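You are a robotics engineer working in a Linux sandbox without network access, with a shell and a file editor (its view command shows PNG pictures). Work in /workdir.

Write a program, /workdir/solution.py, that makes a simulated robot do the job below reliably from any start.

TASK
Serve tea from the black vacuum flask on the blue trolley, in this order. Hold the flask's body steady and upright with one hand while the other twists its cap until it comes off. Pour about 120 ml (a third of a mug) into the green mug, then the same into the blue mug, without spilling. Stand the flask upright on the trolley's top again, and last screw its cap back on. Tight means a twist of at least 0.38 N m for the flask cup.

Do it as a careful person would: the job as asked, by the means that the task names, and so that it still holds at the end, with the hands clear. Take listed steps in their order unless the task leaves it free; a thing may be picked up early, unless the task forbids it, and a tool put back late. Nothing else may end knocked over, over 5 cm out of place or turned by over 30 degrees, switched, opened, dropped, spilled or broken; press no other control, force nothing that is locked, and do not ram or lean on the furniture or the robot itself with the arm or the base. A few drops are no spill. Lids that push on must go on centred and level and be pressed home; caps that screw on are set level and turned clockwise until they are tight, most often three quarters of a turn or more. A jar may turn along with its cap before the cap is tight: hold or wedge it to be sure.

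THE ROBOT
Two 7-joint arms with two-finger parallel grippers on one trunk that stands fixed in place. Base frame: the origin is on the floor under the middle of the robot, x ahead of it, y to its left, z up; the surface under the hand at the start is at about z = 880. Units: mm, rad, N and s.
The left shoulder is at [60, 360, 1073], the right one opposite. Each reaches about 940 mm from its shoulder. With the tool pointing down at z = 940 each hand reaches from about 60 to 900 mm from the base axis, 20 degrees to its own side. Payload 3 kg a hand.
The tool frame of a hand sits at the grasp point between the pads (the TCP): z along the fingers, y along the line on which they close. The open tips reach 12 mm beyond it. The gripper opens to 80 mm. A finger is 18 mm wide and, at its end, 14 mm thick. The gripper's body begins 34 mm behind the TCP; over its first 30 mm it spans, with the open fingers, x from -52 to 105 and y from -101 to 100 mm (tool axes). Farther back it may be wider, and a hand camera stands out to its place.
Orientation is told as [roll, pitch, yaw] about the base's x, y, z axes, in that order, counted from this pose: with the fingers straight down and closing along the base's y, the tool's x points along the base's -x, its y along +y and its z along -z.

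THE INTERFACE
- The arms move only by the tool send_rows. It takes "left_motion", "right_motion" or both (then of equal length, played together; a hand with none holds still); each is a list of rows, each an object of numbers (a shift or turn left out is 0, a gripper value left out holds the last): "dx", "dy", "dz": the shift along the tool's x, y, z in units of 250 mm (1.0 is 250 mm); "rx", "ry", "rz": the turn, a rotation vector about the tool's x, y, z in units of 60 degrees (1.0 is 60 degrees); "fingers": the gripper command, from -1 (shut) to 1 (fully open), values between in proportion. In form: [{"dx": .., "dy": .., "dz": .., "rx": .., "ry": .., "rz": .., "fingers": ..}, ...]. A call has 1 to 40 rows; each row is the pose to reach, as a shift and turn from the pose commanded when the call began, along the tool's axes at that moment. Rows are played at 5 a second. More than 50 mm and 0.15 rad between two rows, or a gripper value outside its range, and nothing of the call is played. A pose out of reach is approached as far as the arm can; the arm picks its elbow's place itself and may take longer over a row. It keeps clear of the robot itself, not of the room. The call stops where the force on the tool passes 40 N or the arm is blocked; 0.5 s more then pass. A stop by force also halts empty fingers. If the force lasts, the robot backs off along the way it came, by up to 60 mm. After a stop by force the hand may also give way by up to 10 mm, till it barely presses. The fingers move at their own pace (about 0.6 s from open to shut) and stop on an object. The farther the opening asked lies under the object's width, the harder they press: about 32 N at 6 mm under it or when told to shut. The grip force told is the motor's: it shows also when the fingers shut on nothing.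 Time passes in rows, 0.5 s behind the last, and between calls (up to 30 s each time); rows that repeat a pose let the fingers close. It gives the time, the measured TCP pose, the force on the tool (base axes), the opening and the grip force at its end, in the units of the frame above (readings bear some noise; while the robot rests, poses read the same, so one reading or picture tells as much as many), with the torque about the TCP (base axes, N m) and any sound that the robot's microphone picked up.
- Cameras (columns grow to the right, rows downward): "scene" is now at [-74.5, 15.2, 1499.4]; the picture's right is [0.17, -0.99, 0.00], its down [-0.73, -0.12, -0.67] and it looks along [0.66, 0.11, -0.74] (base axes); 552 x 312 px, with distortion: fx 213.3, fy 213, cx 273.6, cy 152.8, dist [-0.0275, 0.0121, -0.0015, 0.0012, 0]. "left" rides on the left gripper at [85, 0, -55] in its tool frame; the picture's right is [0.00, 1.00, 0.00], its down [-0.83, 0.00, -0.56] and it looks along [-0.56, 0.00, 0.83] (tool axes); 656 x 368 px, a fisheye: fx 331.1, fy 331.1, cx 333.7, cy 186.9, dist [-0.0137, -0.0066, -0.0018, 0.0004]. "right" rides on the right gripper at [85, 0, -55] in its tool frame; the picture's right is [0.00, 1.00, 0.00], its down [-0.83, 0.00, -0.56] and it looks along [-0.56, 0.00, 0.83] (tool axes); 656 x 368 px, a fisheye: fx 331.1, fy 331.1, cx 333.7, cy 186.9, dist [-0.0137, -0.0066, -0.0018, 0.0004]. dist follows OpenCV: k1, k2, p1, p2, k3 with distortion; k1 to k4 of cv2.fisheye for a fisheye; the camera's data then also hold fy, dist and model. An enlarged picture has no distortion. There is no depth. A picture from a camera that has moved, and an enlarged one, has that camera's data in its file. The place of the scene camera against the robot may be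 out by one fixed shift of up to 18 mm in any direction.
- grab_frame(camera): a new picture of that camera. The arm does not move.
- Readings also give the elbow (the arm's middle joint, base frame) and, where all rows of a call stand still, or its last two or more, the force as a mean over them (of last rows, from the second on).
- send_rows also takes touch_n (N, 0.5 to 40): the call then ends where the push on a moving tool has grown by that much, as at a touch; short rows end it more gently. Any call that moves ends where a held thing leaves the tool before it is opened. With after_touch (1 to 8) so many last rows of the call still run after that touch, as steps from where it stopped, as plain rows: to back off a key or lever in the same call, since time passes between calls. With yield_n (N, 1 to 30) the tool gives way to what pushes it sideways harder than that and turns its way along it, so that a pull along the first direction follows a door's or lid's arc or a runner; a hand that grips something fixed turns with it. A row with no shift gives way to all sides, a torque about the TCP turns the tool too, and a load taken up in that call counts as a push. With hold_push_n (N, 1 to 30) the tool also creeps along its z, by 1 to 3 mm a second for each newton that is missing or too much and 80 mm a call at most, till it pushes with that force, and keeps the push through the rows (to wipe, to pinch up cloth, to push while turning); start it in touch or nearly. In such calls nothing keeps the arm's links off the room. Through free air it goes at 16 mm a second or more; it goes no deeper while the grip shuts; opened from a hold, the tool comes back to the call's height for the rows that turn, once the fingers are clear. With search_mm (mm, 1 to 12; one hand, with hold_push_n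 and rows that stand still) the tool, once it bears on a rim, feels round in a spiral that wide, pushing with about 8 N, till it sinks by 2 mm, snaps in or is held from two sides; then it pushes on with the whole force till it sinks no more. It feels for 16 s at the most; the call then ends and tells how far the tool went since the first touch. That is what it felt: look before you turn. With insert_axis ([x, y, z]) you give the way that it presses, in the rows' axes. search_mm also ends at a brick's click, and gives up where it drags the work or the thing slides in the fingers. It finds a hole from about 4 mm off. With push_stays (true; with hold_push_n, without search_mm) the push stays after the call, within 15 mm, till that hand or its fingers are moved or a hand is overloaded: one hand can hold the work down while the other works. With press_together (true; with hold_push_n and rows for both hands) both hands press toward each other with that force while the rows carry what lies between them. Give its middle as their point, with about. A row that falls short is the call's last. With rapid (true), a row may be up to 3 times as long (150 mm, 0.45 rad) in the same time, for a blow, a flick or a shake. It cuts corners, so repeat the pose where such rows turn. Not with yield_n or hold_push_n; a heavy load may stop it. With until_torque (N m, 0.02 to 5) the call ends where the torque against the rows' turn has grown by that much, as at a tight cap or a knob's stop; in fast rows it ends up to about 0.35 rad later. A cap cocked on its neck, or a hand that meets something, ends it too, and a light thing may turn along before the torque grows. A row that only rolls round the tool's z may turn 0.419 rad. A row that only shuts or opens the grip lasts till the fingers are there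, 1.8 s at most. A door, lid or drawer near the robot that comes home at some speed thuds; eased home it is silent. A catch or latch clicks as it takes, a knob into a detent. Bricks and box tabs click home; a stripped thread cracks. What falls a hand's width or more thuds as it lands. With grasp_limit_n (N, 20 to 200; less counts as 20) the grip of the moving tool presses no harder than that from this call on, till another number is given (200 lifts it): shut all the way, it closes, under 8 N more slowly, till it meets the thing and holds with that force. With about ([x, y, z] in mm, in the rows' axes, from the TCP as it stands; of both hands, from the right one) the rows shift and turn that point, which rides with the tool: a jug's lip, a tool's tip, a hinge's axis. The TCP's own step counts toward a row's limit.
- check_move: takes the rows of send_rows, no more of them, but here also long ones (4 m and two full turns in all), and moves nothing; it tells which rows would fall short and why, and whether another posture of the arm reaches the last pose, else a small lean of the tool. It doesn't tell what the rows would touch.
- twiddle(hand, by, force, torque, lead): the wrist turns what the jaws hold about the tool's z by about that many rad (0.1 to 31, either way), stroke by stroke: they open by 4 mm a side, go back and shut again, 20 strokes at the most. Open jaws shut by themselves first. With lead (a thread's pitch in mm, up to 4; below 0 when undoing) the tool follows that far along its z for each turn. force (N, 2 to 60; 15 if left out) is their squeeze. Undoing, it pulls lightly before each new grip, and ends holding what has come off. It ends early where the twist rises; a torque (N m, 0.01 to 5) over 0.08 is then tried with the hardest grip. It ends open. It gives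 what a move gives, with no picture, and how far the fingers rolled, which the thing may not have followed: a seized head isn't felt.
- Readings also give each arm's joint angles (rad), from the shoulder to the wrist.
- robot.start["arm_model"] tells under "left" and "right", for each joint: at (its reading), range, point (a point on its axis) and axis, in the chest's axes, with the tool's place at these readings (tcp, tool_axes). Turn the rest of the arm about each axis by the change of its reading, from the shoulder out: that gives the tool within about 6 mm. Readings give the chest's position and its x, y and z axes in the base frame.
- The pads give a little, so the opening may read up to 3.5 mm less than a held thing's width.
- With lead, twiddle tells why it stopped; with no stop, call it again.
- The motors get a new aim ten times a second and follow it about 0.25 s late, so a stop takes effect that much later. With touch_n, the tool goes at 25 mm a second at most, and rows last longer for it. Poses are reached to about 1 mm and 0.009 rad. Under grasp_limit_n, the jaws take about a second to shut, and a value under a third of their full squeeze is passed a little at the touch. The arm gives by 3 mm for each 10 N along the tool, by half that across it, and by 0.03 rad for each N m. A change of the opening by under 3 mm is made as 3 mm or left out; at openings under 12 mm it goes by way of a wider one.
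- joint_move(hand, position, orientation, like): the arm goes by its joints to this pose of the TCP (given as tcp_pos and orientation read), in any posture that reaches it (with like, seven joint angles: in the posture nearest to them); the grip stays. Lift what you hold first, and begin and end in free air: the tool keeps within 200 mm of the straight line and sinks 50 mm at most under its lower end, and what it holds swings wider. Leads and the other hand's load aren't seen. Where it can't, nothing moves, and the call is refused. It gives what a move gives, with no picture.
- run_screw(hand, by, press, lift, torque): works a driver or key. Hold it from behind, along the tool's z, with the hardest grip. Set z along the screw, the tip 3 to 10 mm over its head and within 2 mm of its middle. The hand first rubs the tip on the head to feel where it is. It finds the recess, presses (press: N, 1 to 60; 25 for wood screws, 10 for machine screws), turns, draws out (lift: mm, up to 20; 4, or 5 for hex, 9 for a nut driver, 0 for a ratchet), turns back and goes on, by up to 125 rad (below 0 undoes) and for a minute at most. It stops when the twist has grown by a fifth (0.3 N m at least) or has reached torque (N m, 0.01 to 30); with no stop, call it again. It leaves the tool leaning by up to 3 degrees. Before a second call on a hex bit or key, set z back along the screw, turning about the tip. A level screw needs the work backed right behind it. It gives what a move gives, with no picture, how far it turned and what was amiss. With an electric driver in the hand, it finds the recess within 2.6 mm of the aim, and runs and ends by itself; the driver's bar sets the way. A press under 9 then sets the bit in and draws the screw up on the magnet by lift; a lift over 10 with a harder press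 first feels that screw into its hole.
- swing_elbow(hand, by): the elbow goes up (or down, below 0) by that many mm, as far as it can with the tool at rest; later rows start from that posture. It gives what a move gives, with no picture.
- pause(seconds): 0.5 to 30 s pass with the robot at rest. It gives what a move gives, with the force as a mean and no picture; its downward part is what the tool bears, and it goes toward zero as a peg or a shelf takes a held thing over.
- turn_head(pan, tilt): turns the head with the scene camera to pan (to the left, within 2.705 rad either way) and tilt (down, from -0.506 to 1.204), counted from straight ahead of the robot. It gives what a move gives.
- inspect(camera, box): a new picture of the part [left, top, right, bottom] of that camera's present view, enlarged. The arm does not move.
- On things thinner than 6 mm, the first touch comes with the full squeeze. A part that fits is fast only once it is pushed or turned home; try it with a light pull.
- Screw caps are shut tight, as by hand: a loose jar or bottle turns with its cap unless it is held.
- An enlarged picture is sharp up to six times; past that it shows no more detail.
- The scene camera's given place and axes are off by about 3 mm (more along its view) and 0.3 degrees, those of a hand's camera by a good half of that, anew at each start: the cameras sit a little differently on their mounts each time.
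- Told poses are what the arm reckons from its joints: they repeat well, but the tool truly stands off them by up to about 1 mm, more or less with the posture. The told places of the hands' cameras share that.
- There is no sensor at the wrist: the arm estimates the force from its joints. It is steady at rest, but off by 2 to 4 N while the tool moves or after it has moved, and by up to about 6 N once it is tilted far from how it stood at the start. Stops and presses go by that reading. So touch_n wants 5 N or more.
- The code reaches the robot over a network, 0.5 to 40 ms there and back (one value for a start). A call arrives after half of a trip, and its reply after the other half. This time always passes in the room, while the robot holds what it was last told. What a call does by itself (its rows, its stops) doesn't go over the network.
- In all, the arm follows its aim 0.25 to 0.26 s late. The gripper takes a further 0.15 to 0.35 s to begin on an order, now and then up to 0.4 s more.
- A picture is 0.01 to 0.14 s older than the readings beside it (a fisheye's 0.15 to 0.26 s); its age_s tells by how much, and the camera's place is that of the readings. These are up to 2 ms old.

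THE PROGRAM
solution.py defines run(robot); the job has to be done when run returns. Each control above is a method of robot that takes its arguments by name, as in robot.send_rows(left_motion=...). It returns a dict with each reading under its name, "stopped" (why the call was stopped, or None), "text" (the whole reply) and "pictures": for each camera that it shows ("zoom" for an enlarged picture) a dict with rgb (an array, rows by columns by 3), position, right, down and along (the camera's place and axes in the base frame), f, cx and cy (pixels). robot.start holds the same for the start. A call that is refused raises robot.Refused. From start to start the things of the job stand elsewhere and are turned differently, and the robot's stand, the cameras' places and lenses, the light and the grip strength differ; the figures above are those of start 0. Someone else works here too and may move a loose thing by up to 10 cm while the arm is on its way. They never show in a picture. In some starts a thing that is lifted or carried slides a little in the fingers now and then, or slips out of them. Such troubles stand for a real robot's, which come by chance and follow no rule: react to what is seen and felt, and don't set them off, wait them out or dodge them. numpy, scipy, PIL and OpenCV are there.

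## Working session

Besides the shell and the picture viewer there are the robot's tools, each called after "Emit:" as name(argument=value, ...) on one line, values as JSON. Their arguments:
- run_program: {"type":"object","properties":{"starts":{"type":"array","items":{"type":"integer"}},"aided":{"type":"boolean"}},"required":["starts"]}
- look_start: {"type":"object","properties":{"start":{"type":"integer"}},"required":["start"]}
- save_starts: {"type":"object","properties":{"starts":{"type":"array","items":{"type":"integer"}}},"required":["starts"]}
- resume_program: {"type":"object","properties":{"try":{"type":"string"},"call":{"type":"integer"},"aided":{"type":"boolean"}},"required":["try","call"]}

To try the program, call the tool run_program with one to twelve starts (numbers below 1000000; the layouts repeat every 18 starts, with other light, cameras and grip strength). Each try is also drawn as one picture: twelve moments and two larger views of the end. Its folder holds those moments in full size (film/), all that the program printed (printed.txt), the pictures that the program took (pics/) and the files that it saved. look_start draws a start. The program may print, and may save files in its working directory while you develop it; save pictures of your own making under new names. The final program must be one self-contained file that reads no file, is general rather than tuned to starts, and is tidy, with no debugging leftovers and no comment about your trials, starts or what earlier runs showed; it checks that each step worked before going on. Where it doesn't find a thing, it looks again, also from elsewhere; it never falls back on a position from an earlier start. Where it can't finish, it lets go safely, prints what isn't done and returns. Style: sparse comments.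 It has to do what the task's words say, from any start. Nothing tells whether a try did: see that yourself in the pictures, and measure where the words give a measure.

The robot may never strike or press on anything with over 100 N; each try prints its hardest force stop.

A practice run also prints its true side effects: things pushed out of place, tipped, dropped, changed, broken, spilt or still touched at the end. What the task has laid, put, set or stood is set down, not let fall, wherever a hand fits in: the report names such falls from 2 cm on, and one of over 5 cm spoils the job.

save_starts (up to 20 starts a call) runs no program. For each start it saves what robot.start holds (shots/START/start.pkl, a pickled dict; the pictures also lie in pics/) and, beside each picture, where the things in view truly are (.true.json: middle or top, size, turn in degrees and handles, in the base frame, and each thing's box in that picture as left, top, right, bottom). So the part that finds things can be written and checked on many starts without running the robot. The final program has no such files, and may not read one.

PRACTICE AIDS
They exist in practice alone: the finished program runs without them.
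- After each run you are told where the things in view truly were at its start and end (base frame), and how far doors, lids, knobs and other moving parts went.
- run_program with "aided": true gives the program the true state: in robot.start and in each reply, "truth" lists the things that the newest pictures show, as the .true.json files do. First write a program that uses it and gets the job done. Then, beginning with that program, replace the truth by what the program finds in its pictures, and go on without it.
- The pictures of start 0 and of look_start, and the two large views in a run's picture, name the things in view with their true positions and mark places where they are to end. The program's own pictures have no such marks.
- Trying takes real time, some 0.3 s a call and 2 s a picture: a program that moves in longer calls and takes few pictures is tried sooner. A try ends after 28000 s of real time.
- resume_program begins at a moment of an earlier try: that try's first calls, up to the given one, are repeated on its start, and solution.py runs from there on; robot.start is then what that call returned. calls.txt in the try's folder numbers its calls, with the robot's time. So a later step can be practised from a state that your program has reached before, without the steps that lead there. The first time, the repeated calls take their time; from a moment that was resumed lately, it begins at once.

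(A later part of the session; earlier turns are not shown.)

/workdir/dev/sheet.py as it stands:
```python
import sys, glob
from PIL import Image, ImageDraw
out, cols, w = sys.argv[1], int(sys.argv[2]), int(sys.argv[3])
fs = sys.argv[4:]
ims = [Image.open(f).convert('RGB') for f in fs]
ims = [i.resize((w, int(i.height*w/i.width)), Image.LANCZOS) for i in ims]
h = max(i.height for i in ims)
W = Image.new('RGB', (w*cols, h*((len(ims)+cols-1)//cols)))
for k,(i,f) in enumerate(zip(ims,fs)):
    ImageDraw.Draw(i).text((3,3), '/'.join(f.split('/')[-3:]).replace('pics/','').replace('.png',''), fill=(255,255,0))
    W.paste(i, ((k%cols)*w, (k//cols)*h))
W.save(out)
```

View /workdir/pics/s1.png

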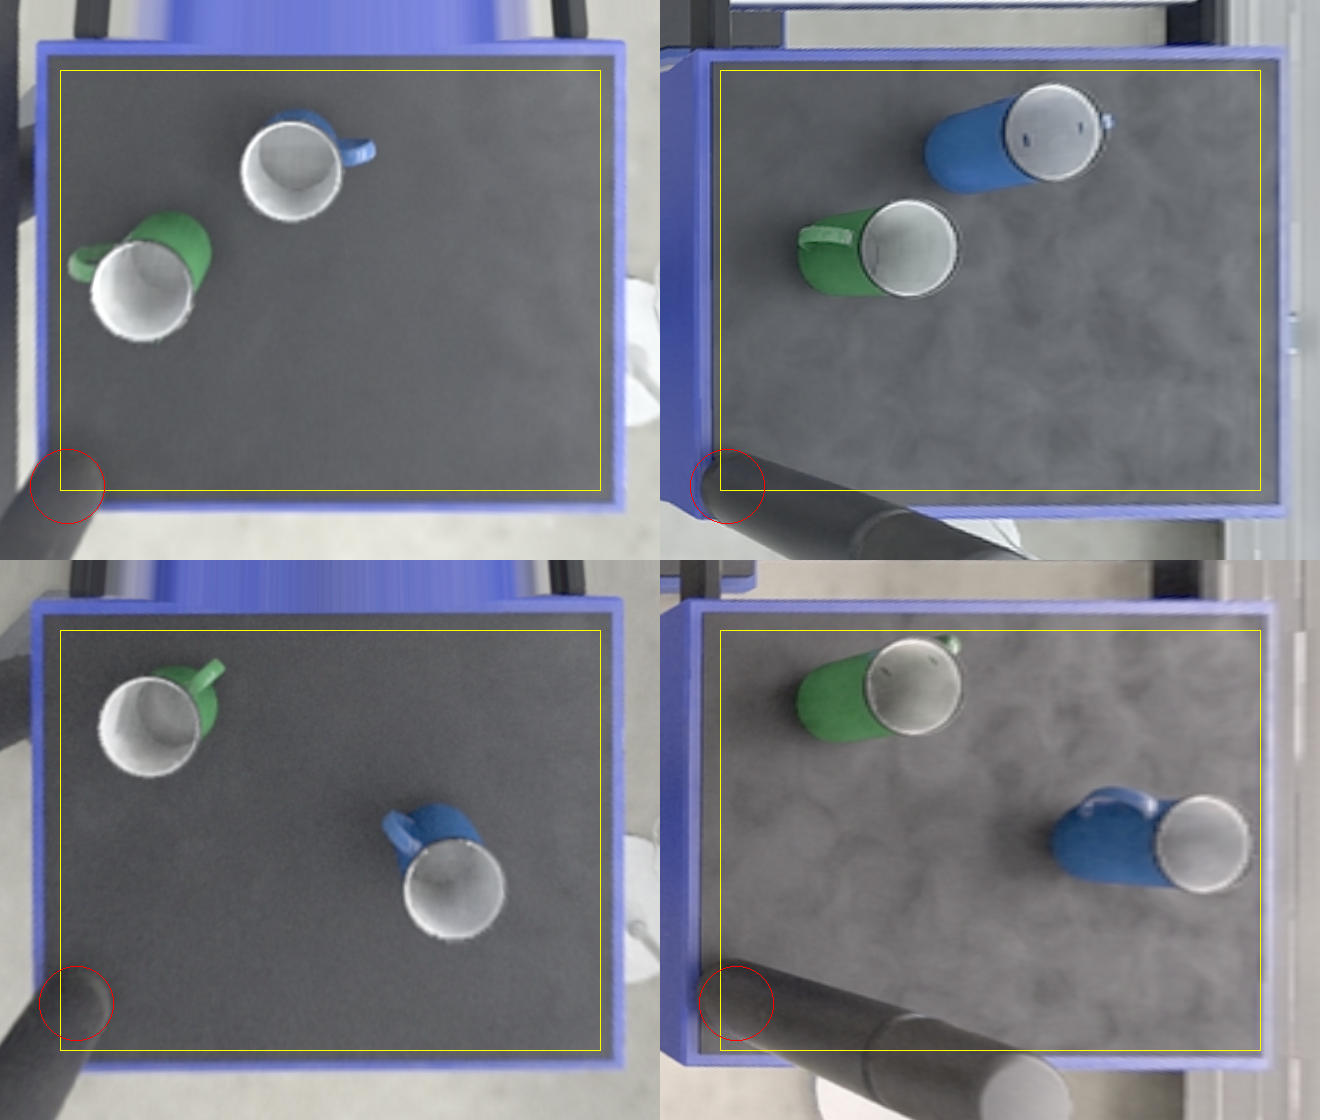

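```bash
cd /workdir; python3 dev/sheet.py pics/s1.png 4 330 $(for s in 2 5 6 9 11 12; do echo runs/011_start$s/pics/013_right.png runs/011_start$s/pics/020_right.png; done) $(for s in 2 5 6 8; do ls runs/011_start$s/pics/*_left.png | sed -n 5p; ls runs/011_start$s/pics/*_left.png | sed -n 6p; done) $(for s in 1 3 11 12; do ls runs/011_start$s/pics/*_zoom.png | tail -1; done) 2>&1 | tail -1
```

```text
(no output)
```

View /workdir/pics/s1.png

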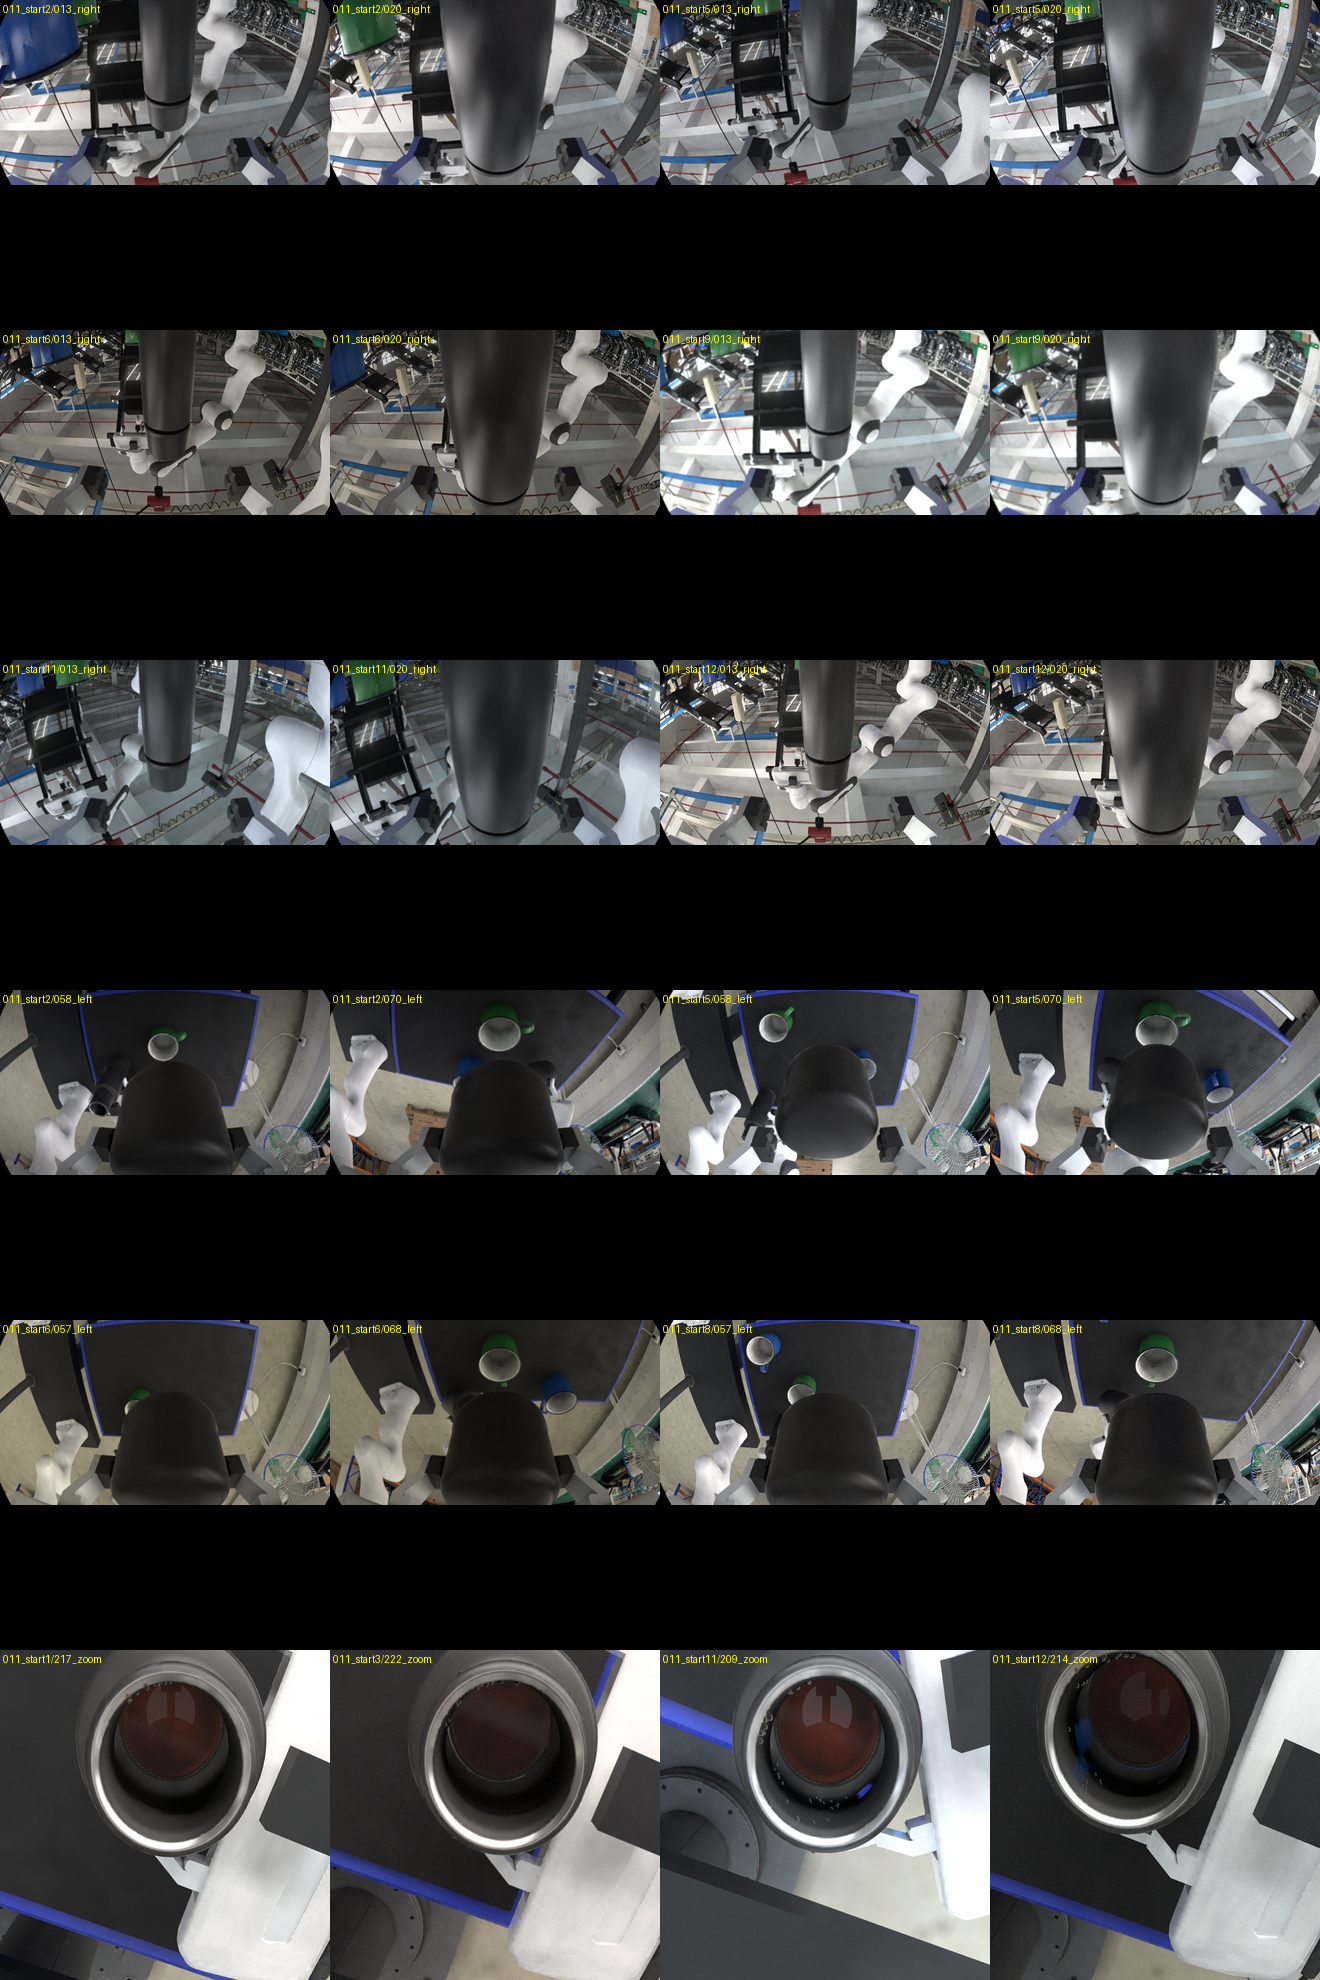

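```bash
cd /workdir; ls; ls dev runs; cat dev/kin.py dev/mot.py
```

```text
dev
pics
runs
shots
solution.py
start0
dev:
dbg.py
e1.py
e10.py
e2.py
e3.py
e4.py
e5.py
e6.py
e7.py
e8.py
e9.py
kin.py
lg.py
mot.py
plan.py
see.py
see2.py
sheet.py
t1.py
t10.py
t2.py
t3.py
t4.py
t5.py
t6.py
t7.py
t8.py
t9.py
util.py

runs:
002_start0
003_start0
004_start0
005_start0
006_start0
007_start0
008_start0
009_start0
010_start0
011_start1
011_start10
011_start11
011_start12
011_start2
011_start3
011_start4
011_start5
011_start6
011_start7
011_start8
011_start9
012_start6
import time

import cv2
import numpy as np
from scipy.ndimage import gaussian_filter1d, map_coordinates
from scipy.optimize import least_squares
from scipy.spatial.transform import Rotation

UP = np.array([0.0, 0.0, 1.0])
HOME_AXES = np.diag([-1.0, 1.0, -1.0])


def unit(v):
    v = np.asarray(v, float)
    return v / np.linalg.norm(v)


def heading(angle):
    return np.array([np.cos(angle), np.sin(angle), 0.0])


def spin(axis, angle):
    x, y, z = axis
    k = np.array([[0, -z, y], [z, 0, -x], [-y, x, 0]])
    return np.eye(3) + np.sin(angle) * k + (1 - np.cos(angle)) * (k @ k)


def rotvec(R):
    return Rotation.from_matrix(R).as_rotvec()


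def from_rpy(rpy):
    return Rotation.from_euler("xyz", rpy).as_matrix() @ HOME_AXES


class Arm:
    def __init__(self, start, hand):
        m = start["arm_model"][hand]
        chest = np.array(start["chest position"])
        self.q0 = np.array(m["at"])
        self.low, self.high = np.array(m["range"]).T
        self.points = np.array(m["point"]) + chest
        self.axes = np.array([unit(a) for a in m["axis"]])
        self.tcp = np.array(m["tcp"]) + chest
        self.tool = Rotation.from_matrix(np.array(m["tool_axes"]).T).as_matrix()

    def fk(self, q):
        R, t = np.eye(3), np.zeros(3)
        points, axes = np.empty((7, 3)), np.empty((7, 3))
        for i in range(7):
            points[i], axes[i] = R @ self.points[i] + t, R @ self.axes[i]
            R = R @ spin(self.axes[i], q[i] - self.q0[i])
            t = points[i] - R @ self.points[i]
        return R @ self.tcp + t, R @ self.tool, points, axes

    def margin(self, q):
        return float(np.min(np.minimum(q - self.low, self.high - q)))

    def ik(self, p, R, q, steps=40):
        q = np.array(q, float)
        mid, half = (self.low + self.high) / 2, (self.high - self.low) / 2
        for n in range(steps):
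            at, Rq, points, axes = self.fk(q)
            err = np.r_[(p - at) / 300, rotvec(R @ Rq.T)]
            size = np.linalg.norm(err)
            if size < 2e-3 and n > 1:
                return q
            J = np.vstack([np.cross(axes, at - points).T / 300, axes.T])
            inv = J.T @ np.linalg.inv(J @ J.T + 1e-3 * np.eye(6))
            away = -0.15 * ((q - mid) / half) ** 5 * (n < steps // 3)
            dq = inv @ err + away - inv @ (J @ away)
            q = np.clip(q + dq * min(1, 0.4 / (np.abs(dq).max() + 1e-9)), self.low, self.high)
        return None


def blend(a, b, s):
    turn = Rotation.from_rotvec(s * rotvec(b[1] @ a[1].T)).as_matrix()
    return a[0] + s * (b[0] - a[0]), turn @ a[1]


def steps(a, b, mm=40.0, rad=0.12):
    n = max(np.linalg.norm(b[0] - a[0]) / mm, np.linalg.norm(rotvec(b[1] @ a[1].T)) / rad)
    n = max(1, int(np.ceil(n)))
    return [blend(a, b, k / n) for k in range(1, n + 1)]


def as_row(base, pose):
    shift = base[1].T @ (pose[0] - base[0]) / 250
    turn = rotvec(base[1].T @ pose[1]) / np.radians(60)
    return dict(zip(("dx", "dy", "dz", "rx", "ry", "rz"), map(float, (*shift, *turn))))


def side_axes(azimuth):
    z = heading(azimuth)
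    return np.c_[-UP, np.cross(z, -UP), z]


def down_axes(azimuth):
    x = heading(azimuth)
    return np.c_[x, np.cross(-UP, x), -UP]


class Body:
    def __init__(self, robot):
        self.robot = robot
        self.now = robot.start

    def call(self, name, **args):
        reply = getattr(self.robot, name)(**args)
        if "left_tcp_pos" in reply:
            self.now = reply
        return reply

    def read(self, hand, key):
        return np.array(self.now[f"{hand}_{key}"], float)

    def pose(self, hand):
        return self.read(hand, "tcp_pos"), from_rpy(self.read(hand, "orientation"))

    def play(self, hand, poses, fingers=None, **args):
        for k in range(0, len(poses), 40):
            base = self.pose(hand)
            rows = [as_row(base, p) for p in poses[k:k + 40]]
            if fingers is not None:
                rows[0]["fingers"] = fingers
            reply = self.call("send_rows", **{f"{hand}_motion": rows}, **args)
            if reply["stopped"]:
                break
        return reply

    def go(self, hand, p, R=None, mm=40.0, rad=0.12, **args):
        here = self.pose(hand)
        return self.play(hand, steps(here, (np.array(p, float), here[1] if R is None else R), mm, rad), **args)

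    def grip(self, hand, value, **args):
        return self.call("send_rows", **{f"{hand}_motion": [{"fingers": value}] * 2}, **args)
```

```bash
cd /workdir; cat dev/plan.py
```

```text
FLASK_R, FLASK_H, SHOULDER_H, NECK_R = 37.5, 238.0, 185.0, 26.0
CAPPED_H, CAP_H, CAP_R = 250.0, 63.0, 36.0
MUG_R, MUG_H, HANDLE_R, HANDLE_H = 43.0, 80.0, 75.0, 74.0
GRIP_H, GRIP_DEPTH, CAP_DEPTH = 125.0, 5.5, 19.0
CAMERA = np.array([85.0, 0.0, -55.0])
SIDE_POSTURE = np.array([0.15, 0.17, 0.08, 2.49, 1.77, 1.45, -2.67])
FIRST_TILT, LAST_TILT = 50.0, 104.0


def lattice(xs, ys, zs):
    return np.array([[x, y, z] for x in xs for y in ys for z in zs], float)


def rings(radii_heights, n=12):
    a = np.arange(n) * 2 * np.pi / n
    return np.vstack([np.c_[r * np.cos(a), r * np.sin(a), np.full(n, h)] for r, h in radii_heights])


HAND_SKIN = np.vstack([
    lattice((-10, 10), (-54, 54), (12,)), lattice((-10, 10), (-68, 68), (-24,)),
    lattice((-32, 32), (-75, -38, 0, 38, 75), (-34, -66, -100)), lattice((-24, 24), (-101, 101), (-34, -66, -100)),
    lattice((-52,), (-30, 30), (-40, -90)), lattice((65, 105), (-26, 26), (-34, -80)),
    rings([(48, -120), (52, -160), (55, -200), (55, -240), (55, -280)], 8)])
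HAND_BALLS = np.array([[0, -65, -65, 50], [0, 0, -70, 55], [0, 65, -65, 50], [82, 0, -58, 38], [0, -45, -8, 28],
                       [0, 45, -8, 28], [0, 0, -140, 55], [0, 0, -220, 65]], float)
FLASK_SKIN = rings([(FLASK_R, h) for h in np.linspace(0, SHOULDER_H, 7)] + [(NECK_R, h) for h in (205, 222, FLASK_H)], 16)
FLASK_BALLS = np.array([[0, 0, h, 45] for h in (25, 85, 145, 210)], float)


def placed(points, pose):
    return points @ pose[1].T + pose[0]


def arm_balls(arm, q):
    p, R, joints, _ = arm.fk(q)
    links = [joints[3] + s * (joints[5] - joints[3]) for s in np.linspace(0, 1, 6)]
    return np.vstack([np.c_[placed(HAND_BALLS[:, :3], (p, R)), HAND_BALLS[:, 3]], np.c_[links, np.full(6, 75)]])


def ball_gap(a, b):
    return float((np.linalg.norm(a[:, None, :3] - b[None, :, :3], axis=2) - a[:, None, 3] - b[None, :, 3]).min())


def trace(arm, q, poses):
    """Joint angles along the poses, or None where the arm cannot follow them."""
    path = []
    for p, R in poses:
        q = arm.ik(p, R, q, steps=14)
        if q is None:
            return None
        path.append(q)
    return path


class Table:
    def __init__(self, top):
        self.top = top
        self.mugs = {}
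        self.low = self.high = None

    def posts(self):
        for centre in self.mugs.values():
            yield centre, MUG_R, self.top + MUG_H
            yield centre, HANDLE_R, self.top + HANDLE_H

    def gap(self, points):
        """Least distance from the points to a mug, whichever way its handle is turned."""
        return min(np.maximum(np.linalg.norm(points[:, :2] - c, axis=1) - r, points[:, 2] - z).min()
                   for c, r, z in self.posts())

    def rise(self, points, over=12.0, beside=12.0):
        """How far the points have to go up to pass over the top and the mugs."""
        floor = np.full(len(points), self.top)
        for c, r, z in self.posts():
            near = np.linalg.norm(points[:, :2] - c, axis=1) < r + beside
            floor[near] = np.maximum(floor[near], z)
        return float((floor + over - points[:, 2]).max())

    def overhang(self, xy):
        return float(max((self.low - xy).max(), (xy - self.high).max()))


class Hold:
    """The flask's foot and axes in the frame of the tool that holds it."""

    def __init__(self, height=GRIP_H, depth=GRIP_DEPTH):
        self.foot = np.array([height, 0.0, depth])
        self.axes = side_axes(0).T

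    def flask(self, tool):
        return placed(self.foot, tool), tool[1] @ self.axes

    def tool(self, flask):
        R = flask[1] @ self.axes.T
        return flask[0] - R @ self.foot, R

    def skin(self, flask):
        return np.vstack([placed(FLASK_SKIN, flask), placed(HAND_SKIN, self.tool(flask))])

    def balls(self, tool):
        return np.c_[placed(FLASK_BALLS[:, :3], self.flask(tool)), FLASK_BALLS[:, 3]]


def upright(xy, z, azimuth):
    return np.array([xy[0], xy[1], z], float), spin(UP, azimuth)


def carry(table, hold, a, b):
    """Flask poses from a to b, as low as the mugs allow, and the greatest lift."""
    way = [a] + steps(a, b, mm=12, rad=0.05)
    need = np.array([max(0.0, table.rise(hold.skin(f))) for f in way])
    lift = np.array([(need - 8.0 * np.maximum(0, np.abs(np.arange(len(way)) - k) - 1)).max() for k in range(len(way))])
    marks = [a] + [(f[0] + max(0.0, h) * UP, f[1]) for f, h in zip(way, lift)] + [b]
    poses = [f for m, n in zip(marks, marks[1:]) if np.linalg.norm(m[0] - n[0]) > 0.3 or not np.allclose(m[1], n[1])
             for f in steps(m, n, mm=16, rad=0.06)]
    return poses or [b], float(lift.max())


class Pour:
    """Flask poses that keep the lip over a mug at any tilt (degrees) toward the given bearing."""
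    SHORT = 10.0

    def __init__(self, table, hold, mug, bearing, hand_side):
        self.bearing, self.azimuth = bearing, bearing + hand_side
        self.hand_side = hand_side
        self.lip = np.r_[mug, table.top + MUG_H + 18] - self.SHORT * heading(bearing)
        self.tilts = np.linspace(FIRST_TILT, LAST_TILT, 10)
        self.lifts = np.array([max(0.0, table.rise(hold.skin(self.low(t)))) for t in self.tilts])
        foot = self.at(FIRST_TILT)[0]
        self.early = np.linspace(0, FIRST_TILT, 6)
        self.feet = np.array([foot + UP * table.rise(hold.skin((foot, self.axes(t)))) for t in self.early])
        self.feet[-1] = foot

    def axes(self, tilt):
        return spin(np.cross(UP, heading(self.bearing)), np.radians(tilt)) @ spin(UP, self.azimuth)

    def low(self, tilt):
        R = self.axes(tilt)
        return self.lip - R @ (FLASK_H * UP + NECK_R * heading(-self.hand_side)), R

    def at(self, tilt):
        if tilt < FIRST_TILT:
            return np.array([np.interp(tilt, self.early, c) for c in self.feet.T]), self.axes(tilt)
        p, R = self.low(tilt)
        return p + UP * np.interp(tilt, self.tilts, self.lifts), R


def plan_pour(arm, q, table, hold, here, mug):
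    options = []
    for bearing in np.radians(np.arange(-20, 181, 10)):
        for hand_side in np.radians([-60, -45, -30, -15, 0, 15, 30, 45, 60, 75]):
            if not np.radians(40) < bearing + hand_side < np.radians(165):
                continue
            pour = Pour(table, hold, mug, bearing, hand_side)
            start = pour.at(0)
            cost = (pour.lifts[4:8].mean() / 25 + (pour.feet[:, 2].max() - table.top) / 150
                    + max(0.0, table.overhang(start[0][:2]) + 30) / 100 + 0.15 * abs(abs(hand_side) - 0.7))
            options.append((cost, len(options), pour))
    best = None
    for cost, _, pour in sorted(options):
        if best and cost > best[0]:
            break
        way, lift = carry(table, hold, here, pour.at(0))
        tilt = [pour.at(t) for t in np.linspace(8, LAST_TILT, 13)]
        path = trace(arm, q, [hold.tool(f) for f in way[::-4][::-1] + tilt])
        if path is None:
            continue
        margin = min(arm.margin(j) for j in path[-14:])
        cost += lift / 200 + 6 * max(0.0, 0.45 - margin) + 3 * max(0.0, 0.2 - min(arm.margin(j) for j in path))
        if best is None or cost < best[0]:
            best = cost, pour, way, path, margin, lift
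    return best


def plan_grasp(arm, table, xy, standoff):
    best = None
    for azimuth in np.radians(np.arange(40, 151, 5)):
        R = side_axes(azimuth)
        grip = np.r_[xy, table.top + GRIP_H]
        poses = [(grip - d * R[:, 2], R) for d in np.linspace(standoff, GRIP_DEPTH, 6)]
        q = arm.ik(*poses[0], SIDE_POSTURE)
        path = None if q is None else trace(arm, q, poses)
        if path is None:
            continue
        gap = min(table.gap(placed(HAND_SKIN, p)) for p in poses)
        score = min(gap, 25) / 12 + 3 * min(0.45, min(arm.margin(j) for j in path)) - 0.4 * abs(azimuth - np.radians(90))
        if best is None or score > best[0]:
            best = score, azimuth, gap, q
    return best


def view_pose(target, bearing, slope, distance, off_axis=np.radians(15)):
    """Tool pose whose camera sees the target beside what the fingers hold."""
    h = heading(bearing)
    R = spin(np.cross(UP, h), slope + off_axis - np.pi / 2) @ down_axes(bearing + np.pi)
    return target - distance * (h * np.cos(slope) - UP * np.sin(slope)) - R @ CAMERA, R


def plan_view(arm, q, here, target, pour, obstacles):
    best = None
    for bearing in np.radians(np.arange(-150, 51, 10)):
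        aside = abs((bearing - pour.bearing) % (2 * np.pi) - np.pi)
        if aside > np.radians(105):
            continue
        for distance in (360.0, 420.0, 480.0):
            pose = view_pose(target, bearing, np.radians(58), distance)
            path = trace(arm, q, steps(here, pose, mm=70, rad=0.3))
            if path is None:
                continue
            balls = np.vstack([arm_balls(arm, path[-1]), np.r_[placed(np.array([0, 0, 15.0]), pose), 48]])
            gap = ball_gap(balls, obstacles)
            score = (min(gap, 70) / 25 + 4 * min(0.4, min(arm.margin(j) for j in path))
                     - 0.6 * abs(aside - np.radians(40)) - distance / 400)
            if best is None or score > best[0]:
                best = score, pose, bearing, gap, distance
    return best
```

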